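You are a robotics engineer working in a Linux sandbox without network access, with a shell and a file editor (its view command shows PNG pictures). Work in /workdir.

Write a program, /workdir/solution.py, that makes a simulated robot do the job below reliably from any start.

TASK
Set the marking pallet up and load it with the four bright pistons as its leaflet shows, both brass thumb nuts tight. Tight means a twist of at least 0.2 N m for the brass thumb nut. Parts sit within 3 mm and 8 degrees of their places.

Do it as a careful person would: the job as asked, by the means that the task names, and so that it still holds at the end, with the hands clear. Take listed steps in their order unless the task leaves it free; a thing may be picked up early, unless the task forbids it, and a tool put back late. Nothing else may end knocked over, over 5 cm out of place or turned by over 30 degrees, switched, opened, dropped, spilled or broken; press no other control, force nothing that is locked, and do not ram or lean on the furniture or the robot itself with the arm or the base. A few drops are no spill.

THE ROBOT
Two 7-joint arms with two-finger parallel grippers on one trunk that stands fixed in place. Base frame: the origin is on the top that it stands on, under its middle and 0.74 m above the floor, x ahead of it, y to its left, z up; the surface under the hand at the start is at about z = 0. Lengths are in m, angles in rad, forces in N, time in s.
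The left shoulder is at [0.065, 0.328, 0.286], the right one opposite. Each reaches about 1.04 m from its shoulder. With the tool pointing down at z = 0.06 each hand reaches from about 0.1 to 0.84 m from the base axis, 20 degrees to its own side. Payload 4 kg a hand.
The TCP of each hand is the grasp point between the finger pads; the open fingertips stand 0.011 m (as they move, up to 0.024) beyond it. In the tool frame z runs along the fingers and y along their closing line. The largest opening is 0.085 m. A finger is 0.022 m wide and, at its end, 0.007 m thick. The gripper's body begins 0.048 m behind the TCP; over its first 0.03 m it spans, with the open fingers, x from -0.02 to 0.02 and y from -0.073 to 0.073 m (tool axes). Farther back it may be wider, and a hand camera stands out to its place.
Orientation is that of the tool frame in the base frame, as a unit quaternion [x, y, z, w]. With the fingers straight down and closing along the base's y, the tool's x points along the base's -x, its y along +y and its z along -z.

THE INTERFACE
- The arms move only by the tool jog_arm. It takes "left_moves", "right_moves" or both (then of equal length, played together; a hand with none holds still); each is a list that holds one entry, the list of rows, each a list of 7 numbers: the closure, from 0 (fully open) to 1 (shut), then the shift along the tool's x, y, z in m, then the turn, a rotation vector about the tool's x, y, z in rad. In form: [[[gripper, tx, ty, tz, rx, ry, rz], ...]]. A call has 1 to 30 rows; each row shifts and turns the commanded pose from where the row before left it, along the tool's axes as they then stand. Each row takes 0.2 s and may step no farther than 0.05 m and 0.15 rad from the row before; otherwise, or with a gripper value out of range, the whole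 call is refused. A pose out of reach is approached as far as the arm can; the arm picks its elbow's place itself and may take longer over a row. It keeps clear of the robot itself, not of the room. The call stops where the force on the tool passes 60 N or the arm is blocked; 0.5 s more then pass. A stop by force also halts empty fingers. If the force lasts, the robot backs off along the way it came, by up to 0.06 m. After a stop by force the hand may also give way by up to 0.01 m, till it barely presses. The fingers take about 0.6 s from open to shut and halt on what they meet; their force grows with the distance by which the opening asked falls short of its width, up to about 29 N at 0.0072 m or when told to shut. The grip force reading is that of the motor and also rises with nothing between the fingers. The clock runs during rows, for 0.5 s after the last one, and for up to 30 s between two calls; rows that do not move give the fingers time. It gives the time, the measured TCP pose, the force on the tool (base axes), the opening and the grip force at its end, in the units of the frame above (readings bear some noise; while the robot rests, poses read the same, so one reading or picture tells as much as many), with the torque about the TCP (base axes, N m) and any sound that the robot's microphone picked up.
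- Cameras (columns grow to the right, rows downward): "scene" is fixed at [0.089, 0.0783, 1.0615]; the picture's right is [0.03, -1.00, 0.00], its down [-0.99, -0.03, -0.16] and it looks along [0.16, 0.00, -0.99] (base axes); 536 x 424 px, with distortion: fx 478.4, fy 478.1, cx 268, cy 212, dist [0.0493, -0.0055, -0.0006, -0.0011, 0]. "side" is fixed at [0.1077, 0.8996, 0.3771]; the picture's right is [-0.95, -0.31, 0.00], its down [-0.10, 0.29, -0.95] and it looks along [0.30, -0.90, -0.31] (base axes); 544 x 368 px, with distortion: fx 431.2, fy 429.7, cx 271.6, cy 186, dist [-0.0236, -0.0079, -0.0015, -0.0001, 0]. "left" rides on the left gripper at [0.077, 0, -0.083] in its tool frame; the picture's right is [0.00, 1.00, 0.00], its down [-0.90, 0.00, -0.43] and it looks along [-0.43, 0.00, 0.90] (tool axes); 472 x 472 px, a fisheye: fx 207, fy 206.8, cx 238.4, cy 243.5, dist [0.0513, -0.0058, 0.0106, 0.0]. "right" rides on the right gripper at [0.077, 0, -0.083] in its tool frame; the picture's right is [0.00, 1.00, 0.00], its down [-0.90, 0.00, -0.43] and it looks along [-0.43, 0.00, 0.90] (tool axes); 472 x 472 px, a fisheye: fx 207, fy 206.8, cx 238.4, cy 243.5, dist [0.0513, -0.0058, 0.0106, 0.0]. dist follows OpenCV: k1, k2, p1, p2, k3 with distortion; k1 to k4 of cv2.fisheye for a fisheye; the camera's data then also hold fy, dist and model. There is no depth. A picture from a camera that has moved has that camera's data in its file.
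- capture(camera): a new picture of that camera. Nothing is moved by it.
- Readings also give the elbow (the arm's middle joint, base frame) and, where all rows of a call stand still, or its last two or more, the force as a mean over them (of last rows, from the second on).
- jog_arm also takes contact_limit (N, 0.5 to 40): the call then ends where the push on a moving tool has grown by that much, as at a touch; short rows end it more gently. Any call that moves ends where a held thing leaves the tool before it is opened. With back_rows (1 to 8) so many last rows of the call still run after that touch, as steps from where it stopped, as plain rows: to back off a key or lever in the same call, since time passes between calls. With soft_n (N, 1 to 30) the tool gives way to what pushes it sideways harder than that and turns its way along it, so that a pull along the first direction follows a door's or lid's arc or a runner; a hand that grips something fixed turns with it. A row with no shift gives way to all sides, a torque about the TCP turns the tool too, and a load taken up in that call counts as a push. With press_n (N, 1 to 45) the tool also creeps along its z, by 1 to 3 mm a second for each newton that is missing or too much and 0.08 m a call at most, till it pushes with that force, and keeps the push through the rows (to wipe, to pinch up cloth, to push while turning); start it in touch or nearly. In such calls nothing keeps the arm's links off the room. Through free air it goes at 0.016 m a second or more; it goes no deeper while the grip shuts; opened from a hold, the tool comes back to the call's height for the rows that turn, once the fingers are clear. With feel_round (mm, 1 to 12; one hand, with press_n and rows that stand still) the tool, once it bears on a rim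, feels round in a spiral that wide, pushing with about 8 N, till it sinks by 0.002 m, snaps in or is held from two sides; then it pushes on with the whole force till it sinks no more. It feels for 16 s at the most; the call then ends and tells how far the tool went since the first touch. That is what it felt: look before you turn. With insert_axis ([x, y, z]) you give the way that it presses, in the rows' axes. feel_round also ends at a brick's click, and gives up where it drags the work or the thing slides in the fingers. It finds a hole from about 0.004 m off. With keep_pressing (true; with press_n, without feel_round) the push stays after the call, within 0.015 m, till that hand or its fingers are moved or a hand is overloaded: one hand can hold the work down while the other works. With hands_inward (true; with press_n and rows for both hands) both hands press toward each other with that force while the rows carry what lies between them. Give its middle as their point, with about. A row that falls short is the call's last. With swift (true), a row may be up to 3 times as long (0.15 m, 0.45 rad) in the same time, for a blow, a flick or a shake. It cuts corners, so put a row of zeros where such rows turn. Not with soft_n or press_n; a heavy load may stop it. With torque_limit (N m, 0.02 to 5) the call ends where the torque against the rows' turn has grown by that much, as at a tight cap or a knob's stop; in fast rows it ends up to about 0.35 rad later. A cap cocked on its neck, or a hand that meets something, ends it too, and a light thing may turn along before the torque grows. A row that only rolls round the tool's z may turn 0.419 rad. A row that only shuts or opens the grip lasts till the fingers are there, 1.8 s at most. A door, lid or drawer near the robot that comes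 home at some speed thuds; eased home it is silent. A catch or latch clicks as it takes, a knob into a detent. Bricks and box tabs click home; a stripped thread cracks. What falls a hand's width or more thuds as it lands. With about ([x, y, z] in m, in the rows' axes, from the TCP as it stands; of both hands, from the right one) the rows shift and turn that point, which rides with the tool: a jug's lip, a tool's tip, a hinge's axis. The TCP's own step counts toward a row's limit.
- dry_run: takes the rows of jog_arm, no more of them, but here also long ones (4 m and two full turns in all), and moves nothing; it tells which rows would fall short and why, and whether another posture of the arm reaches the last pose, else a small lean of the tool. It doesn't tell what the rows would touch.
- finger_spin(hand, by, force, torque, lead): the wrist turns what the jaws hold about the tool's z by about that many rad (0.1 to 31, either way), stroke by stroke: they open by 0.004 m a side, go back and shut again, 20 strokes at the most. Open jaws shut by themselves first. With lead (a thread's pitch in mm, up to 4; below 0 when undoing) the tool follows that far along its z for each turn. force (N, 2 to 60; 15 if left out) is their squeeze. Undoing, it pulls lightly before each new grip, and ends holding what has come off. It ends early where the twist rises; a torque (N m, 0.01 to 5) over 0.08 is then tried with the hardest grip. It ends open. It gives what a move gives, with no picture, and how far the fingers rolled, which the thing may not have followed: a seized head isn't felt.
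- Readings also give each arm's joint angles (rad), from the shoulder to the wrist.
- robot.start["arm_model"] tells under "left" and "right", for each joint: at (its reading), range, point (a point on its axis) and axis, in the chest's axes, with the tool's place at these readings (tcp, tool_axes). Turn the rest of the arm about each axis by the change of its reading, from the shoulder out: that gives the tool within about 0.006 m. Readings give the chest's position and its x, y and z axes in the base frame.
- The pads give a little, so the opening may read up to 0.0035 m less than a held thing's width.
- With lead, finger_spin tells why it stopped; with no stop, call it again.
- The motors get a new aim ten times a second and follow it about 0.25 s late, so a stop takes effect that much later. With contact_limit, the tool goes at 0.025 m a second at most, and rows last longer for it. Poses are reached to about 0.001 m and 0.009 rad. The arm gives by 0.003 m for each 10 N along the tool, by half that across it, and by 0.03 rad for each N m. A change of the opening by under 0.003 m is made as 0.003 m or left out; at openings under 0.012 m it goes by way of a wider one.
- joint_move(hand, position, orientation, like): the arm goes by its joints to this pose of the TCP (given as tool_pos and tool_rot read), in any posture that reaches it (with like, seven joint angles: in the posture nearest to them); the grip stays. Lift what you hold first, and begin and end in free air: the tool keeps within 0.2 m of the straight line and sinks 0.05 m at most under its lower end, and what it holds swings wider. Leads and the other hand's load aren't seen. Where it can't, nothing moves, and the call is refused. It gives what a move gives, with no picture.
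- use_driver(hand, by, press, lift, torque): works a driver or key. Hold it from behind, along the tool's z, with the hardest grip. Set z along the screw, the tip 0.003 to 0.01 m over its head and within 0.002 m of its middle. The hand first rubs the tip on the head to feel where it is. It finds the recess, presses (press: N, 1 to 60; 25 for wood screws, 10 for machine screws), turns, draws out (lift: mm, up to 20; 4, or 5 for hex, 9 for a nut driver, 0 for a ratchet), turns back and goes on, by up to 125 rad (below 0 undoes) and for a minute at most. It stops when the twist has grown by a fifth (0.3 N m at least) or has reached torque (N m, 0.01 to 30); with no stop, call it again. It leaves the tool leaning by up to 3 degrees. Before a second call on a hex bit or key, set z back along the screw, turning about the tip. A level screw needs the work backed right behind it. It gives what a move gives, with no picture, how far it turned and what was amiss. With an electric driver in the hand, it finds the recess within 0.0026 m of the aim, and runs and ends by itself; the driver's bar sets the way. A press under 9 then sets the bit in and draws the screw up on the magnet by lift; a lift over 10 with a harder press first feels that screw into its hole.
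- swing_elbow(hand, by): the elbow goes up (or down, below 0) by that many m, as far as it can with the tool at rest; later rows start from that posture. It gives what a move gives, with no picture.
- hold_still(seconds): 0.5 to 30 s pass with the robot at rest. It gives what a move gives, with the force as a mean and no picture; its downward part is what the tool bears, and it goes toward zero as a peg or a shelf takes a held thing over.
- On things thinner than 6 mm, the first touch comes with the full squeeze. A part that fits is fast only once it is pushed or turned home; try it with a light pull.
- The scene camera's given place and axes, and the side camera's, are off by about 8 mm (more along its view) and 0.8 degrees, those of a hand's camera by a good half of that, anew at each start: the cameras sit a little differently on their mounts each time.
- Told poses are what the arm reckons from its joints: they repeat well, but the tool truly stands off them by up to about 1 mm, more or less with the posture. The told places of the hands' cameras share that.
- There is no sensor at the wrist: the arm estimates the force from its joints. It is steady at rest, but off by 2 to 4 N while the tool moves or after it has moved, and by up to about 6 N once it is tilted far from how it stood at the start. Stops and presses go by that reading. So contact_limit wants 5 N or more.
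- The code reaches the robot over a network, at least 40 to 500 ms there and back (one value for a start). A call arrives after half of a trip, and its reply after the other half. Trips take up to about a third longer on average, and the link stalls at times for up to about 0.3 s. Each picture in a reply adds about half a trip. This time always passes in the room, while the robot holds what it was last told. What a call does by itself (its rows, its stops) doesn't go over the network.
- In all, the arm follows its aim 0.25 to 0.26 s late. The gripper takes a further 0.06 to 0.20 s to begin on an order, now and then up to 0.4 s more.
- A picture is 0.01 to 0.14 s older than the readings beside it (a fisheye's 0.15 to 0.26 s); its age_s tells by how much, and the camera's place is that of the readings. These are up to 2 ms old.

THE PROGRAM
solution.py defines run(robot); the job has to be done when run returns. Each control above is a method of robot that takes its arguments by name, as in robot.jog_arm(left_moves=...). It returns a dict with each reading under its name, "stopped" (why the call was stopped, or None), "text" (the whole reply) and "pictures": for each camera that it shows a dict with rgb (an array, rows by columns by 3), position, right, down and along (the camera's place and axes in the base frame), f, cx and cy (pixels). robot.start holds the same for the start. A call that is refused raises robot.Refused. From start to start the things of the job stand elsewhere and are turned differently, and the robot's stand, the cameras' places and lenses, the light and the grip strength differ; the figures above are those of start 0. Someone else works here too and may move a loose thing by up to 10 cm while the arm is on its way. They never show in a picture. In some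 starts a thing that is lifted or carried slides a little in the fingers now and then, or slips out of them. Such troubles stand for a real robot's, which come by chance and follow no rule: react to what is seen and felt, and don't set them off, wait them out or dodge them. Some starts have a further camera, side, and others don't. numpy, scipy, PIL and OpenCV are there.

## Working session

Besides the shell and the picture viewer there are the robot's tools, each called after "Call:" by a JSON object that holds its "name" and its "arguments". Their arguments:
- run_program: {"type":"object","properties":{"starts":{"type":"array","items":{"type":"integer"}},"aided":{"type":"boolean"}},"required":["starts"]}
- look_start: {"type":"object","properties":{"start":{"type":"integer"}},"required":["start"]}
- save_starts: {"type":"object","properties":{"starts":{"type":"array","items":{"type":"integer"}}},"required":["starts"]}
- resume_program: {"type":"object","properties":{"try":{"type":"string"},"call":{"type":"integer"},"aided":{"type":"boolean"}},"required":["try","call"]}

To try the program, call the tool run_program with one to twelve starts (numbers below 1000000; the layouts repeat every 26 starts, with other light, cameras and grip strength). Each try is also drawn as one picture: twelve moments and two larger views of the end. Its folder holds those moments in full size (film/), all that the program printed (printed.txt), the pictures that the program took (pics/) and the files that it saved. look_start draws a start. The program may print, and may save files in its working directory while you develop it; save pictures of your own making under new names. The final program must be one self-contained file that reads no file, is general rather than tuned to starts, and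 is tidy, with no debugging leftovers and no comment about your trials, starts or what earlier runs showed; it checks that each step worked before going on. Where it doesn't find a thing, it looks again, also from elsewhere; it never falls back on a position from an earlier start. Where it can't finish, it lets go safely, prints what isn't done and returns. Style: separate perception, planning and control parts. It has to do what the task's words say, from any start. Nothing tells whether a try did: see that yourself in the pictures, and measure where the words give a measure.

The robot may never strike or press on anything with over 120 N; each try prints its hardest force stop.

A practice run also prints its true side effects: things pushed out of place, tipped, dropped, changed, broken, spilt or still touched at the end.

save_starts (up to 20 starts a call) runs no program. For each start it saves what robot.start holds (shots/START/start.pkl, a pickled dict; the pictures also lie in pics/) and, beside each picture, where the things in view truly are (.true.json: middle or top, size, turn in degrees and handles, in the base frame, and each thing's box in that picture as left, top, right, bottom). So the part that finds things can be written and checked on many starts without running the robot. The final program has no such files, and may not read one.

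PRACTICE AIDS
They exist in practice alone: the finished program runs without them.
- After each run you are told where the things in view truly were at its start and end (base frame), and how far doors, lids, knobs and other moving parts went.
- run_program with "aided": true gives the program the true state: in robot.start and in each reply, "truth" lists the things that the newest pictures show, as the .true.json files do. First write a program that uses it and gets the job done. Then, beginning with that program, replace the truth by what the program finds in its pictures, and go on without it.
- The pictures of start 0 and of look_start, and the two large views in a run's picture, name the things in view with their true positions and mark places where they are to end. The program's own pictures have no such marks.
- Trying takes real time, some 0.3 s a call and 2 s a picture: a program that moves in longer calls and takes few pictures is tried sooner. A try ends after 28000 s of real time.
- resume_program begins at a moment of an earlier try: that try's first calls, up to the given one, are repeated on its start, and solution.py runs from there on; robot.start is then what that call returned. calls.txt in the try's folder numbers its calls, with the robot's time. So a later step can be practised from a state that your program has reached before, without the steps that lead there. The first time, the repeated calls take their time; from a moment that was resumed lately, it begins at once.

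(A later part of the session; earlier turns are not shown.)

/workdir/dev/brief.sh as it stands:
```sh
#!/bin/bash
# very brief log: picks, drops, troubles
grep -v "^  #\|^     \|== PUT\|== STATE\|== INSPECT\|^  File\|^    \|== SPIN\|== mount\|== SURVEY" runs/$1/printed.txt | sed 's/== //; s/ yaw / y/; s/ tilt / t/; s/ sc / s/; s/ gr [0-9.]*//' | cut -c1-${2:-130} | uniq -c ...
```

```bash
cd /workdir; for s in 132 135 139 148 149 155; do echo "=== $s"; bash dev/brief.sh 037_start$s 160 | tail -40; done 2>&1 | head -220
```

```text
=== 132
PICK blue spigot (203.9 809.3 21.1) y0.5 t0.9 s0.90 L left cost 0.5 pitch 0 grip 0 goal 1.8s
PICK blue spigot (274.4 712.2 20.3) y0.1 t1.9 s0.82 L left cost 0.9 pitch 8 grip 0 goal 0.3s
PICK red spigot (95.2 654.2 10.9) y112.7 t11.8 s0.99 L left cost 0.7 pitch 0 grip 0 goal 1.8s
PICK red spigot (364.5 878.3 11.8) y92.9 t22.7 s0.81 L left cost 1.3 pitch 8 grip 0 goal 0.3s
the red spigot is not where it was seen
PICK red spigot (364.8 876.1 11.1) y97.4 t11.7 s0.96 L left cost 0.9 pitch 0 grip 0 goal 0.3s
PICK index pin (451.0 470.7 16.0) y0.5 t0.0 s1.11 S left cost 0.7 pitch 0 grip 0 goal 1.6s
PICK index pin (14.4 714.1 16.0) y-0.2 t0.0 s1.09 S left cost 0.7 pitch 0 grip 0 goal 1.1s
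PICK index pin (181.9 895.8 16.0) y-1.0 t0.0 s1.01 S left cost 1.0 pitch 0 grip 0 goal 1.6s
PICK index pin (130.8 749.1 16.0) y2.0 t0.0 s1.00 S left cost 1.6 pitch 15 grip 0 goal 4.2s
PICK wide piston (33.3 439.7 -0.0) y-84.1 t0.0 s1.07 S bore 1.9 left cost 3.6 pitch 30 grip 0 goal 7.6s
PICK wide piston (253.8 203.8 -0.0) y60.9 t0.0 s1.04 S bore 3.1 left cost 1.1 pitch 15 grip 0 goal 2.6s
PICK narrow piston (58.8 209.9 0.0) y68.4 t0.0 s0.96 S bore 1.2 left cost 3.1 pitch 30 grip 0 goal 6.7s
the narrow piston is not where it was seen
PICK narrow piston (214.8 329.6 -0.0) y59.7 t0.0 s0.97 S bore 4.5 left cost 1.7 pitch 22 grip 0 goal 2.6s
PICK narrow piston (91.7 139.4 -0.0) y63.7 t0.0 s1.06 S bore 1.8 left cost 1.5 pitch 15 grip 0 goal 3.7s
PICK key (409.2 692.4 20.0) y89.3 t0.0 s0.98 S left cost 0.3 pitch 0 grip 0 goal 1.3s
PICK spacer sleeve (387.2 771.7 20.0) y-0.5 t0.0 s1.04 S left cost 0.3 pitch 0 grip 0 goal 1.2s
PICK spacer sleeve (387.0 819.6 20.0) y-1.0 t0.0 s0.88 S left cost 0.6 pitch 8 grip 0 goal 1.3s
PICK mask plate (403.0 259.1 0.0) y91.8 t0.0 s1.01 S left cost 0.6 pitch 0 grip 0 goal 0.8s
PICK thumb nut (435.0 763.4 20.0) y-0.1 t0.0 s0.95 S left cost 0.7 pitch 0 grip 0 goal 1.0s
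TWIST 0.400
PICK thumb nut (434.5 819.0 20.0) y-1.1 t0.0 s0.87 S left cost 1.3 pitch 8 grip 0 goal 3.8s
TWIST 0.270
The pallet is set up and loaded; both nuts are tight.
real 1157 s cpu 122 s calls 512
=== 135
PICK blue spigot (156.1 490.2 16.5) y-113.7 t18.3 s0.93 L left cost 4.0 pitch 22 grip 0 goal 5.7s
PICK blue spigot (579.9 479.0 10.2) y39.3 t1.4 s0.87 L left cost 4.3 pitch 8 grip 1 goal 5.4s
PICK red spigot (204.1 414.0 20.0) y0.4 t0.0 s0.90 S left cost 2.2 pitch 22 grip 0 goal 2.2s
PICK red spigot (362.0 576.6 10.9) y-90.4 t11.8 s0.85 L left cost 1.3 pitch 8 grip 0 goal 1.0s
PICK index pin (188.4 576.6 16.0) y-0.5 t0.0 s1.01 S left cost 1.0 pitch 8 grip 0 goal 3.2s
the index pin slipped out of the fingers
PICK index pin (284.2 577.0 16.0) y-0.7 t0.0 s1.01 S left cost 0.8 pitch 0 grip 0 goal 1.3s
PICK index pin (373.1 379.1 26.9) y20.8 t90.0 s1.00 S left cost 7.4 pitch 30 grip 0 goal 0.7s
PICK index pin (136.3 362.4 16.0) y-0.4 t0.0 s0.99 S left cost 4.1 pitch 40 grip 0 goal 5.8s
PICK index pin (493.5 510.3 16.0) y2.1 t0.0 s0.94 S left cost 1.5 pitch 8 grip 0 goal 4.1s
PICK wide piston (212.2 52.9 -0.0) y44.1 t0.0 s1.09 S bore 1.9 left cost 0.4 pitch 8 grip 0 goal 1.2s
PICK wide piston (84.2 152.4 -0.0) y-17.6 t0.0 s1.10 S bore 11.7 left cost 1.6 pitch 15 grip 0 goal 2.7s
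PICK narrow piston (191.0 -76.3 -0.0) y-64.3 t0.0 s1.12 S bore 3.9 left cost 0.6 pitch 8 grip 0 goal 1.5s
PICK narrow piston (37.3 -103.5 0.0) y43.2 t0.0 s1.04 S bore 1.3 left cost 0.6 pitch 8 grip 0 goal 0.7s
PICK key (409.1 393.7 20.0) y87.6 t0.0 s0.93 S left cost 0.7 pitch 0 grip 0 goal 1.3s
PICK spacer sleeve (387.1 520.9 20.0) y0.0 t0.0 s1.14 S left cost 0.3 pitch 0 grip 0 goal 1.2s
PICK spacer sleeve (387.0 473.0 20.0) y-0.3 t0.0 s1.13 S left cost 0.4 pitch 8 grip 0 goal 0.8s
PICK mask plate (369.6 -64.3 -0.0) y97.4 t0.0 s1.02 S left cost 0.7 pitch 0 grip 0 goal 0.8s
PICK thumb nut (435.1 464.6 20.0) y-2.0 t0.0 s0.97 S left cost 0.6 pitch 0 grip 0 goal 1.0s
TWIST 0.350
PICK thumb nut (435.6 520.4 20.0) y-0.0 t0.0 s0.95 S left cost 1.0 pitch 0 grip 0 goal 1.6s
TWIST 0.350
The pallet is set up and loaded; both nuts are tight.
real 1269 s cpu 128 s calls 551
=== 139
PICK blue spigot (602.7 836.7 10.0) y114.5 t0.0 s0.93 S left cost 2.1 pitch 0 grip 0 goal 2.2s
PICK blue spigot (161.1 892.1 10.0) y25.0 t0.0 s0.80 S left cost 1.2 pitch 8 grip 0 goal 0.7s
PICK red spigot (75.0 761.6 10.6) y-74.3 t12.2 s0.89 L left cost 0.8 pitch 0 grip 0 goal 1.9s
PICK red spigot (174.8 719.7 10.8) y-135.0 t12.1 s0.85 L left cost 0.8 pitch 0 grip 0 goal 0.2s
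PICK index pin (619.6 918.1 16.0) y0.5 t0.0 s1.11 S left cost 1.8 pitch 22 grip 0 goal 2.7s
PICK index pin (455.6 923.8 16.0) y-0.7 t0.0 s1.00 S left cost 1.0 pitch 8 grip 0 goal 2.6s
PICK index pin (390.8 922.4 16.0) y0.7 t0.0 s1.08 S left cost 1.1 pitch 8 grip 0 goal 2.8s
PICK index pin (474.0 660.3 16.0) y0.6 t0.0 s1.00 S left cost 1.4 pitch 15 grip 0 goal 2.8s
PICK wide piston (58.8 487.0 -0.0) y78.2 t0.0 s0.98 S bore 1.4 left cost 2.7 pitch 30 grip 0 goal 7.9s
PICK wide piston (160.5 303.1 -0.0) y-6.0 t0.0 s0.87 S bore 0.8 left cost 3.7 pitch 30 grip 0 goal 5.8s
PICK narrow piston (269.3 331.2 -0.0) y-16.3 t0.0 s1.07 S bore 2.7 left cost 1.3 pitch 15 grip 0 goal 3.4s
PICK narrow piston (465.5 507.2 -0.0) y-52.2 t0.0 s1.05 S bore 1.2 left cost 0.4 pitch 8 grip 0 goal 0.5s
PICK key (461.3 743.2 20.0) y89.3 t0.0 s0.92 S left cost 0.4 pitch 0 grip 0 goal 1.3s
PICK spacer sleeve (438.8 821.6 20.0) y0.5 t0.0 s0.93 S left cost 0.4 pitch 8 grip 0 goal 1.6s
PICK spacer sleeve (439.6 870.0 20.0) y-1.1 t0.0 s0.88 S left cost 0.4 pitch 8 grip 0 goal 0.9s
PICK mask plate (429.3 273.9 -0.0) y99.1 t0.0 s0.98 S left cost 0.7 pitch 0 grip 0 goal 0.8s
PICK thumb nut (487.2 813.5 20.0) y-0.3 t0.0 s0.90 S left cost 0.7 pitch 0 grip 0 goal 1.3s
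TWIST 0.520
PICK thumb nut (487.6 869.2 20.0) y4.1 t0.0 s0.82 S left cost 1.1 pitch 0 grip 0 goal 2.5s
TWIST 0.630
The pallet is set up and loaded; both nuts are tight.
real 1115 s cpu 121 s calls 516
=== 148
PICK blue spigot (325.1 262.3 20.0) y0.2 t0.0 s0.90 S left cost 0.8 pitch 0 grip 0 goal 1.9s
PICK blue spigot (202.8 266.6 12.7) y27.8 t27.9 s0.88 L right cost 3.6 pitch 30 grip 0 goal 7.2s
PICK red spigot (110.2 132.5 10.0) y53.0 t0.0 s0.95 S right cost 0.5 pitch 0 grip 0 goal 1.7s
PICK red spigot (319.3 408.9 15.4) y-134.8 t21.8 s0.83 L left cost 1.3 pitch 0 grip 0 goal 2.5s
PICK index pin (128.5 289.2 16.0) y-0.1 t0.0 s1.11 S left cost 3.9 pitch 40 grip 0 goal 6.3s
PICK index pin (405.4 419.9 16.0) y-0.9 t0.0 s1.01 S left cost 0.8 pitch 0 grip 0 goal 1.1s
PICK index pin (491.8 99.8 16.0) y0.0 t0.0 s1.01 S left cost 0.7 pitch 0 grip 0 goal 0.9s
PICK index pin (480.2 61.8 16.0) y-0.0 t0.0 s1.10 S left cost 0.6 pitch 0 grip 0 goal 0.6s
PICK wide piston (268.9 -126.7 -0.0) y-31.9 t0.0 s1.01 S bore 1.8 left cost 0.4 pitch 8 grip 0 goal 1.2s
PICK wide piston (36.1 -166.0 0.0) y13.7 t0.0 s0.92 S bore 0.6 left cost 0.4 pitch 8 grip 0 goal 0.7s
PICK narrow piston (144.8 -48.0 -0.0) y-77.3 t0.0 s1.05 S bore 7.4 left cost 0.4 pitch 8 grip 0 goal 1.1s
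PICK narrow piston (488.2 -18.7 -0.0) y-6.8 t0.0 s0.96 S bore 3.0 left cost 0.3 pitch 8 grip 0 goal 0.5s
PICK key (460.3 242.0 20.0) y88.8 t0.0 s0.97 S left cost 0.2 pitch 0 grip 0 goal 1.3s
PICK spacer sleeve (438.5 368.6 20.0) y0.6 t0.0 s1.02 S left cost 0.2 pitch 0 grip 0 goal 1.3s
PICK spacer sleeve (438.1 320.9 20.0) y0.4 t0.0 s1.09 S left cost 0.3 pitch 0 grip 0 goal 0.7s
PICK mask plate (457.5 -178.1 0.0) y89.9 t0.0 s1.01 S left cost 0.6 pitch 0 grip 0 goal 0.8s
PICK thumb nut (485.9 312.8 20.0) y-0.1 t0.0 s0.92 S left cost 0.5 pitch 0 grip 0 goal 0.7s
TWIST 0.440
PICK thumb nut (486.2 368.4 20.0) y0.8 t0.0 s0.88 S left cost 0.6 pitch 0 grip 0 goal 0.5s
TWIST 0.520
The pallet is set up and loaded; both nuts are tight.
real 1136 s cpu 122 s calls 530
=== 149
PICK blue spigot (325.3 562.9 20.0) y-0.2 t0.0 s0.89 S left cost 0.4 pitch 0 grip 0 goal 1.8s
PICK blue spigot (95.9 672.9 10.2) y43.5 t0.5 s0.81 L left cost 1.3 pitch 8 grip 0 goal 1.1s
PICK red spigot (200.3 485.2 11.3) y-169.9 t13.4 s0.92 L left cost 1.1 pitch 8 grip 0 goal 2.2s
PICK red spigot (325.4 660.0 20.0) y0.2 t0.0 s0.85 S left cost 1.1 pitch 0 grip 0 goal 0.3s
PICK index pin (181.2 398.5 16.0) y-0.1 t0.0 s1.04 S left cost 2.6 pitch 30 grip 0 goal 6.8s
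PICK index pin (199.1 586.9 6.9) y-85.5 t90.0 s1.03 S left cost 7.1 pitch 40 grip 0 goal 1.8s
PICK index pin (384.8 719.8 16.0) y0.4 t0.0 s0.94 S left cost 0.7 pitch 0 grip 0 goal 1.3s
PICK index pin (491.5 373.4 16.0) y-0.0 t0.0 s0.92 S left cost 1.2 pitch 15 grip 0 goal 2.8s
PICK index pin (625.6 608.0 16.0) y0.0 t0.0 s0.80 S left cost 2.6 pitch 15 grip 0 goal 3.3s
PICK wide piston (181.8 334.1 -0.0) y-26.8 t0.0 s1.08 S bore 5.4 left cost 2.8 pitch 30 grip 0 goal 5.9s
PICK wide piston (257.9 190.7 -0.0) y17.7 t0.0 s1.05 S bore 10.6 left cost 0.6 pitch 8 grip 0 goal 1.1s
PICK narrow piston (102.7 156.9 -0.0) y12.8 t0.0 s0.99 S bore 2.5 left cost 1.3 pitch 15 grip 0 goal 2.4s
PICK narrow piston (158.8 250.4 -0.0) y-86.7 t0.0 s0.88 S bore 7.6 left cost 2.1 pitch 30 grip 0 goal 2.3s
PICK key (460.2 543.9 20.0) y89.7 t0.0 s0.95 S left cost 1.8 pitch 15 grip 0 goal 2.4s
PICK spacer sleeve (438.3 670.1 20.0) y-0.4 t0.0 s1.07 S left cost 0.4 pitch 0 grip 0 goal 1.1s
PICK spacer sleeve (438.4 621.9 20.0) y-0.0 t0.0 s1.08 S left cost 0.4 pitch 0 grip 0 goal 0.6s
PICK mask plate (448.3 115.1 0.0) y93.2 t0.0 s1.04 S left cost 0.5 pitch 0 grip 0 goal 0.8s
PICK thumb nut (486.2 669.6 20.0) y1.4 t0.0 s0.98 S left cost 0.5 pitch 0 grip 0 goal 0.7s
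TWIST 0.250
PICK thumb nut (486.2 613.9 20.0) y0.2 t0.0 s0.89 S left cost 0.7 pitch 0 grip 0 goal 0.7s
TWIST 0.330
The pallet is set up and loaded; both nuts are tight.
real 1304 s cpu 129 s calls 613
=== 155
PICK blue spigot (68.9 571.5 10.0) y136.3 t0.0 s0.93 S left cost 1.2 pitch 8 grip 0 goal 2.5s
PICK blue spigot (214.7 480.8 10.0) y104.7 t0.0 s0.93 S left cost 2.0 pitch 8 grip 0 goal 1.7s
PICK red spigot (78.5 697.6 10.0) y-52.7 t0.0 s0.93 S left cost 1.0 pitch 0 grip 0 goal 2.0s
PICK red spigot (525.6 687.7 12.1) y-87.6 t15.1 s0.89 L left cost 1.7 pitch 8 grip 0 goal 0.9s
PICK index pin (538.9 767.9 16.0) y0.1 t0.0 s1.09 S left cost 1.0 pitch 0 grip 0 goal 3.2s
PICK index pin (384.8 496.5 16.0) y1.5 t0.0 s1.07 S left cost 0.7 pitch 0 grip 0 goal 1.2s
PICK index pin (306.1 765.8 6.9) y-177.0 t90.0 s1.01 S left cost 6.7 pitch 60 grip 0 goal 0.8s
the index pin is not where it was seen
PICK index pin (434.0 776.0 16.0) y0.4 t0.0 s1.06 S left cost 1.0 pitch 8 grip 0 goal 2.2s
PICK index pin (359.7 775.4 6.9) y134.3 t90.0 s0.95 S left cost 10.5 pitch 72 grip 0 goal 6.8s
PICK wide piston (239.8 141.3 -0.0) y36.0 t0.0 s1.11 S bore 2.0 left cost 0.4 pitch 8 grip 0 goal 1.3s
PICK wide piston (151.4 199.7 -0.0) y-68.0 t0.0 s0.96 S bore 1.0 left cost 2.5 pitch 30 grip 0 goal 6.5s
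PICK narrow piston (177.1 366.2 -0.0) y-81.2 t0.0 s1.09 S bore 10.5 left cost 2.1 pitch 30 grip 0 goal 3.0s
PICK narrow piston (39.0 135.5 0.0) y-47.8 t0.0 s0.88 S bore 7.4 left cost 1.7 pitch 15 grip 0 goal 4.3s
PICK key (410.6 593.5 20.0) y89.6 t0.0 s1.07 S left cost 1.2 pitch 8 grip 0 goal 1.7s
PICK spacer sleeve (388.7 720.3 20.0) y-0.0 t0.0 s1.14 S left cost 0.4 pitch 0 grip 0 goal 1.6s
PICK spacer sleeve (388.6 672.4 20.0) y0.1 t0.0 s1.12 S left cost 1.0 pitch 8 grip 0 goal 2.8s
PICK mask plate (415.5 87.2 0.0) y167.0 t0.0 s1.05 S left cost 0.4 pitch 0 grip 0 goal 0.9s
the mask plate slipped out of the fingers
PICK mask plate (417.4 89.2 0.0) y167.4 t0.0 s0.91 S left cost 0.4 pitch 0 grip 0 goal 0.2s
PICK thumb nut (436.9 664.7 20.0) y0.4 t0.0 s0.84 S left cost 0.7 pitch 0 grip 0 goal 1.2s
TWIST 0.540
PICK thumb nut (436.6 720.1 20.0) y0.3 t0.0 s0.88 S left cost 1.6 pitch 8 grip 0 goal 4.5s
TWIST 0.550
The pallet is set up and loaded; both nuts are tight.
real 1203 s cpu 123 s calls 548
```

```bash
cd /workdir; cat src/00_head.py src/10_geometry.py src/15_solid.py src/20_chain.py src/25_hand.py
```

```text
"""Sets the marking pallet up and loads it as its leaflet shows.

The leaflet's order: spigots, index pins, pistons, key, spacer sleeves, mask plate, thumb nuts.
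The file has four layers: models of the robot and the parts, perception, planning and control.
"""

import contextlib
import copy
import functools
import itertools
import math
from dataclasses import dataclass, field

import cv2
import numpy as np
from scipy import ndimage
from scipy.sparse.csgraph import dijkstra
from scipy.spatial.transform import Rotation
# ======================================================================================
# Geometry
# ======================================================================================

MM = 0.001
X, Y, Z = np.eye(3)
TOOL_DOWN = np.diag([-1.0, 1.0, -1.0])


def unit(v):
    v = np.asarray(v, float)
    return v / np.maximum(np.linalg.norm(v, axis=-1, keepdims=True), 1e-12)


def norm(v):
    return np.linalg.norm(v, axis=-1)


def wrap(angle, period=2 * np.pi):
    return (angle + period / 2) % period - period / 2


def turn(axis, angle):
    """Rotation matrices about one unit axis by any array of angles."""
    k = np.array([[0, -axis[2], axis[1]], [axis[2], 0, -axis[0]], [-axis[1], axis[0], 0.0]])
    angle = np.asarray(angle, float)[..., None, None]
    return np.eye(3) + np.sin(angle) * k + (1 - np.cos(angle)) * (k @ k)


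def rotation(rotvec):
    return Rotation.from_rotvec(rotvec).as_matrix()


def rotvec(matrix):
    return Rotation.from_matrix(matrix).as_rotvec()


def pose(position=(0, 0, 0), matrix=None):
    """Homogeneous transforms; arrays of positions or matrices give arrays of them."""
    position = np.asarray(position, float)
    matrix = np.eye(3) if matrix is None else np.asarray(matrix, float)
    out = np.zeros(np.broadcast_shapes(position.shape[:-1], matrix.shape[:-2]) + (4, 4))
    out[..., :3, :3], out[..., :3, 3], out[..., 3, 3] = matrix, position, 1
    return out


def flat_pose(x, y, z, yaw=0.0):
    return pose((x, y, z), turn(Z, yaw))


def inverse(frame):
    back = np.swapaxes(frame[..., :3, :3], -1, -2)
    return pose(-np.einsum("...ij,...j->...i", back, frame[..., :3, 3]), back)


def apply(frame, points):
    """Points (n, 3) carried by one transform or by each of an array of them."""
    points = np.asarray(points, float)
    if frame.ndim == 2:
        return points @ frame[:3, :3].T + frame[:3, 3]
    return points @ np.swapaxes(frame[..., :3, :3], -1, -2) + frame[..., None, :3, 3]


def shifted(frame, offset):
    out = frame.copy()
    out[..., :3, 3] += offset
    return out


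def turned(frame, matrix, about):
    """A pose after a rotation, given in base axes, about a point."""
    about = np.asarray(about, float)
    return pose(about - matrix @ about, matrix) @ frame


def between(a, b, share):
    """Poses on the straight way from a to b."""
    share = np.asarray(share, float)[..., None]
    spin = rotation(share * rotvec(a[:3, :3].T @ b[:3, :3]))
    return pose(a[:3, 3] + share * (b[:3, 3] - a[:3, 3]), a[:3, :3] @ spin)


def gap(a, b):
    """Distance and angle between two poses."""
    return norm(a[:3, 3] - b[:3, 3]), norm(rotvec(a[:3, :3].T @ b[:3, :3]))


def yaw_of(frame):
    return math.atan2(frame[1, 0] - frame[0, 1], frame[0, 0] + frame[1, 1])


def tilt_of(frame):
    return np.arccos(np.clip(frame[..., 2, 2], -1, 1))


def swing(a, b):
    """The shortest rotation that takes direction a to direction b."""
    axis = np.cross(a, b)
    if norm(axis) < 1e-9:
        axis = np.cross(a, X if abs(a[0]) < 0.9 else Y) * 1e-9
    return turn(unit(axis), math.atan2(norm(axis), float(np.dot(a, b))))
@dataclass
class Solid:
    """A body made of blocks and rods, each with its own axes; a rod lies along its own z."""

    centre: np.ndarray = field(default_factory=lambda: np.zeros((0, 3)))
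    axes: np.ndarray = field(default_factory=lambda: np.zeros((0, 3, 3)))
    half: np.ndarray = field(default_factory=lambda: np.zeros((0, 3)))
    round: np.ndarray = field(default_factory=lambda: np.zeros(0, bool))

    def __len__(self):
        return len(self.half)

    def __add__(self, other):
        return Solid(*(np.concatenate(p) for p in zip(vars(self).values(), vars(other).values())))

    def __getitem__(self, which):
        return Solid(*(values[which] for values in vars(self).values()))

    def moved(self, frame):
        return Solid(apply(frame, self.centre), frame[:3, :3] @ self.axes, self.half, self.round)

    def grown(self, margin):
        return Solid(self.centre, self.axes, self.half + margin, self.round)

    def around(self, points, margin):
        """The pieces that may come within a margin of any of the points."""
        points = points.reshape(-1, 3)
        extent = np.einsum("nij,nj->ni", np.abs(self.axes), self.half) + margin
        return self[((self.centre + extent > points.min(axis=0))
                     & (self.centre - extent < points.max(axis=0))).all(axis=1)]

    def _local(self, points):
        """The three coordinates of the points in each piece's own axes."""
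        return [points @ self.axes[:, :, i].T - np.sum(self.centre * self.axes[:, :, i], axis=1)
                for i in range(3)]

    def distances(self, points):
        """Signed distance of each point from each piece."""
        x, y, z = (np.abs(c) for c in self._local(points))
        x = np.where(self.round, np.sqrt(x * x + y * y), x) - self.half[:, 0]
        y = np.where(self.round, -1.0, y - self.half[:, 1])
        z = z - self.half[:, 2]
        outside = np.sqrt(np.maximum(x, 0) ** 2 + np.maximum(y, 0) ** 2 + np.maximum(z, 0) ** 2)
        return outside + np.minimum(np.maximum(np.maximum(x, y), z), 0)

    def distance(self, points):
        return in_batches(lambda some: self.distances(some).min(axis=-1, initial=1.0), points, len(self))

    def entry(self, eye, points):
        """Where the ray from the eye through each point first enters: 1 is at the point."""
        return in_batches(lambda some: self._entry(eye, some), points, len(self))

    def _entry(self, eye, points):
        start = self._local(np.asarray(eye, float))
        way = [np.where(np.abs(c - s) < 1e-12, 1e-12, c - s)
               for c, s in zip(self._local(points), start)]
        first, last = 0.0, np.inf
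        for s, w, half in zip(start, way, self.half.T):
            a, b = (-half - s) / w, (half - s) / w
            first, last = np.maximum(first, np.minimum(a, b)), np.minimum(last, np.maximum(a, b))
        square = way[0] ** 2 + way[1] ** 2
        middle = -(start[0] * way[0] + start[1] * way[1]) / square
        spread = middle ** 2 - (start[0] ** 2 + start[1] ** 2 - self.half[:, 0] ** 2) / square
        root = np.where(self.round, np.where(spread < 0, -1, np.sqrt(np.abs(spread))), np.inf)
        first, last = np.maximum(first, middle - root), np.minimum(last, middle + root)
        return np.where(first < last, first, np.inf).min(axis=-1, initial=np.inf)

    def hull(self):
        """Points round both ends of each piece."""
        angle = np.arange(16) * np.pi / 8
        ring = np.stack([np.cos(angle), np.sin(angle)], axis=-1)
        ring = np.where(self.round[:, None, None], ring, ring / np.abs(ring).max(axis=1)[:, None])
        ends = [np.concatenate([ring, np.full((len(self), 16, 1), end)], axis=-1) for end in (-1, 1)]
        local = np.concatenate(ends, axis=1) * self.half[:, None]
        return local @ np.swapaxes(self.axes, 1, 2) + self.centre[:, None]

    def balls(self, grain):
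        """Balls (x, y, z, radius) that fill the pieces; none is smaller than the grain."""
        out = [np.zeros((0, 4))]
        for centre, axes, half, is_round in zip(*vars(self).values()):
            radius = max(half.min(), grain)
            reach = np.maximum(half - np.minimum(radius, np.maximum(half.min(), 0.6 * grain)), 0)
            steps = [np.linspace(-r, r, 1 + math.ceil(1.4 * r / radius)) for r in reach]
            points = np.stack(np.meshgrid(*steps), axis=-1).reshape(-1, 3)
            if is_round:
                points[:, :2] *= np.minimum(1, reach[0] / (norm(points[:, :2]) + 1e-9))[:, None]
            out.append(np.column_stack([points @ axes.T + centre, np.full(len(points), radius)]))
        return np.concatenate(out)

    def creases(self, spacing):
        """Points along all sharp edges, and the edges' directions there."""
        points, tangents = [np.zeros((0, 3))], [np.zeros((0, 3))]
        for centre, axes, half, is_round in zip(*vars(self).values()):
            if is_round:
                edges = [circle(half[0], end * half[2] * Z, Z, spacing) for end in (-1, 1)]
            else:
                edges = [line(np.roll([-1, a, b], i) * half, np.roll([1, a, b], i) * half, spacing)
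                         for i in range(3) for a in (-1, 1) for b in (-1, 1)]
            points += [p @ axes.T + centre for p, _ in edges]
            tangents += [t @ axes.T for _, t in edges]
        return np.concatenate(points), np.concatenate(tangents)

    def flanks(self, eye, spacing):
        """Points and directions along the lines where the eye's rays graze the rods."""
        edges = [(np.zeros((0, 3)), np.zeros((0, 3)))]
        for centre, axes, half, _ in zip(*vars(self[self.round]).values()):
            x, y, _ = (eye - centre) @ axes
            if math.hypot(x, y) > 1.05 * half[0]:
                for side in (-1, 1):
                    angle = math.atan2(y, x) + side * math.acos(half[0] / math.hypot(x, y))
                    foot = centre + half[0] * axes @ [math.cos(angle), math.sin(angle), 0]
                    edges.append(line(foot - half[2] * axes[:, 2], foot + half[2] * axes[:, 2], spacing))
        return tuple(np.concatenate(values) for values in zip(*edges))


def in_batches(function, points, pieces):
    """One value for each point, worked out for so many at a time that little memory is needed."""
    points = np.asarray(points, float)
    flat = points.reshape(-1, 3)
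    batches = np.array_split(flat, 1 + len(flat) * pieces // 20000)
    return np.concatenate([function(batch) for batch in batches]).reshape(points.shape[:-1])[()]


def circle(radius, centre, normal, spacing):
    angle = np.linspace(0, 2 * np.pi, max(12, int(2 * np.pi * radius / spacing)), endpoint=False)
    outward = turn(Z, angle)[:, :, 0] @ swing(Z, normal).T
    return centre + radius * outward, np.cross(normal, outward)


def line(a, b, spacing):
    count = max(1, int(norm(b - a) / spacing))
    share = (np.arange(count)[:, None] + 0.5) / count
    return a + share * (b - a), np.tile(unit(b - a), (count, 1))


def piece(centre, half, is_round=False, axes=None):
    axes = np.eye(3) if axes is None else axes
    return Solid(np.array([centre], float), axes[None], np.array([half], float), np.array([is_round]))


def block(x, y, z):
    """A block from its extents along the three axes, in mm."""
    low, high = np.array([x, y, z], float).T * MM
    return piece((low + high) / 2, (high - low) / 2)


def rod(diameter, z, x=0.0, y=0.0):
    """An upright rod from its diameter and its extent in height, in mm."""
    return piece(np.array([x, y, sum(z) / 2]) * MM,
                 np.array([diameter, diameter, z[1] - z[0]]) * MM / 2, True)


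def bar(a, b, radius):
    """A rod from one point to another, in m."""
    a, b = np.asarray(a, float), np.asarray(b, float)
    return piece((a + b) / 2, (radius, radius, norm(b - a) / 2), True, swing(Z, unit(b - a)))


def joined(solids):
    return sum(solids, Solid())
# ======================================================================================
# Model of the robot
# ======================================================================================


class Chain:
    """Kinematics of one seven-joint arm, for whole arrays of postures at once."""

    def __init__(self, model, chest):
        points = np.array(model["point"] + [model["tcp"]], float)
        axes = unit(model["axis"])
        tool = np.array(model["tool_axes"], float).T
        for i in range(6, -1, -1):
            back = turn(axes[i], -model["at"][i])
            points[i + 1:] = (points[i + 1:] - points[i]) @ back.T + points[i]
            axes[i + 1:] = axes[i + 1:] @ back.T
            tool = back @ tool
        points += chest
        self.points, self.axes = points[:7], np.round(axes)
        self.home = pose(points[7], np.round(tool))
        self.low, self.high = np.array(model["range"], float).T
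        self.sense = self.axes.sum(axis=1)
        self.shoulder = np.array([*points[0, :2], points[1, 2]])
        self.upper, self.fore, self.hand = np.diff(points[[1, 3, 5, 7], 2])

    def links(self, q):
        frame, out = np.eye(4), []
        for i in range(7):
            spin = turn(self.axes[i], q[..., i])
            frame = frame @ pose(self.points[i] - spin @ self.points[i], spin)
            out.append(frame)
        return out

    def tool(self, q):
        return self.links(q)[-1] @ self.home

    def joints(self, q):
        """Shoulder, elbow and wrist centres and the tool's pose."""
        links = self.links(q)
        places = [apply(links[i], [[*self.shoulder[:2], self.points[i, 2]]])[..., 0, :]
                  for i in (1, 3, 5)]
        return (*places, links[-1] @ self.home)

    def refine(self, q, goal, rounds=5):
        """The least change of posture that brings the tool to its goal, and what is left over."""
        for i in range(rounds + 1):
            links = self.links(q)
            tool = links[-1] @ self.home
            spin = 0.5 * np.cross(tool[..., :3, :3], goal[..., :3, :3], axis=-2).sum(axis=-1)
            miss = np.concatenate([goal[..., :3, 3] - tool[..., :3, 3], 0.3 * spin], axis=-1)
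            if i == rounds:
                return q, norm(miss)
            columns = []
            for link, axis, point in zip(links, self.axes, self.points):
                axis = link[..., :3, :3] @ axis
                lever = tool[..., :3, 3] - link[..., :3, :3] @ point - link[..., :3, 3]
                columns.append(np.concatenate([np.cross(axis, lever), 0.3 * axis], axis=-1))
            jacobian = np.stack(columns, axis=-1)
            back = np.swapaxes(jacobian, -1, -2)
            step = back @ np.linalg.solve(jacobian @ back + 2e-5 * np.eye(6), miss[..., None])
            q = q + np.clip(step[..., 0], -0.3, 0.3)

    def solve(self, goal, swivel):
        """Postures with the elbow swivelled out of the upright plane, and whether they exist."""
        reach = goal[..., :3, 3] - self.hand * goal[..., :3, 2] - self.shoulder
        span, along = norm(reach), unit(reach)
        aside = unit(np.cross(Z, along))
        up = np.cross(along, aside)
        cosine = (self.upper ** 2 + span ** 2 - self.fore ** 2) / (2 * self.upper * span)
        lift = np.arccos(np.clip(cosine, -1, 0.9999))[..., None]
        swivel = np.asarray(swivel, float)[..., None]
        upper = along * np.cos(lift) + np.sin(lift) * (up * np.cos(swivel) + aside * np.sin(swivel))
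        fore = unit(reach - self.upper * upper)
        lean = np.where(np.sum(upper * along * [1, 1, 0], axis=-1) < 0, -1.0, 1.0)
        a1, a2 = self._polar(upper, lean)
        frame = turn(Z, a1) @ turn(Y, a2)
        a3, a4 = self._polar(np.einsum("...ji,...j->...i", frame, fore), 1.0)
        frame = frame @ turn(Z, a3) @ turn(Y, a4)
        rest = np.swapaxes(frame, -1, -2) @ goal[..., :3, :3] @ self.home[:3, :3].T
        a5, a6 = self._polar(rest[..., 2], np.where(rest[..., 0, 2] < 0, -1.0, 1.0))
        rest = np.swapaxes(turn(Z, a5) @ turn(Y, a6), -1, -2) @ rest
        a7 = np.arctan2(rest[..., 1, 0], rest[..., 0, 0])
        q = np.stack([a1, a2, a3, a4, a5, a6, a7], axis=-1) * self.sense
        q, miss = self.refine(q, goal, 2)
        q = wrap(q)
        return q, (miss < 1.5 * MM) & (cosine < 1)

    @staticmethod
    def _polar(direction, sign):
        x, y, z = np.moveaxis(direction, -1, 0)
        return np.arctan2(sign * y, sign * x), sign * np.arccos(np.clip(z, -1, 1))

    def slack(self, q):
        """How far each joint is from its nearer limit."""
        return np.minimum(q - self.low, self.high - q)
FULL_OPENING = 0.0853
PAD_WIDTH, PAD_LENGTH = 0.022, 0.0375
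HAND_CAMERA = np.array([0.077, 0.0, -0.083])


def fingertip(opening):
    """How far the fingertips stand beyond the TCP; they move on an arc as they shut."""
    return math.sqrt(0.0575 ** 2 - (0.037 - (FULL_OPENING - opening) / 2) ** 2) - 0.033


def hand_solid(opening):
    """The fingers, their links and the palm, in the tool's axes."""
    inner, tip = opening / 2 / MM, fingertip(opening) / MM
    shut = 0.8 * (1 - opening / FULL_OPENING)
    crank = (30.6 + 31.7 * math.cos(shut - 0.12), -83.5 + 31.7 * math.sin(shut - 0.12))
    heel, knuckle = (inner + 7.5, tip - 44.5), (inner + 25.5, tip - 51)
    links = [((13.2, -77.5), heel, 19.5), (heel, knuckle, 14), ((inner + 9, tip - 32), knuckle, 8),
             (knuckle, crank, 14), ((30.6, -83.5), crank, 14)]
    finger = (block((-11, 11), (inner, inner + 7), (tip - 37.5, tip))
              + block((-8.5, 8.5), (inner + 7, inner + 14), (tip - 45, tip - 5)))
    for a, b, half_width in links:
        a, b = np.array([0, *a]) * MM, np.array([0, *b]) * MM
        finger += piece((a + b) / 2, (half_width * MM, 6 * MM, norm(b - a) / 2 + 5 * MM),
                        axes=turn(X, math.atan2(a[1] - b[1], b[2] - a[2])))
    palm = (block((-20, 20), (-24, 24), (-80, -53.5)) + block((-30, 30), (-40, 40), (-100, -72))
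            + rod(78, (-150, -84)))
    return finger + finger.moved(flat_pose(0, 0, 0, np.pi)) + palm


def fittings():
    """The hand's camera on its bracket, the wrist's sensor head and the box on the hand's back, in the tool's axes."""
    return (block((64, 99), (-15, 15), (-115, -77)) + block((30, 80), (-8, 8), (-127, -100))
            + block((30, 82), (-48, 48), (-168, -138)) + block((-56, -30), (-17, 17), (-122, -81)))


def stand_solid(chains):
    """What never moves of the robot: the camera boom and the columns of the arms."""
    boom = (rod(104, (0, 60)) + block((-140, 62), (-32, 32), (55, 115))
            + bar((-0.11, 0, 0.1), (-0.3, 0, 0.72), 0.035) + bar((-0.3, 0, 0.72), (0.0, 0, 0.92), 0.05))
    return boom + joined(bar(c.shoulder * [1, 1, 0], c.shoulder + 0.05 * Z, 0.049) for c in chains)


def arm_solid(chain, q):
    """The links of one arm, from the shoulder to the back of the hand."""
    shoulder, elbow, wrist, tool = chain.joints(q)
    links = [(shoulder, elbow, 0.058), (elbow, wrist, 0.052), (wrist, apply(tool, -0.19 * Z), 0.046)]
    return joined(bar(a - unit(b - a) * r, b + unit(b - a) * r, r) for a, b, r in links)
```

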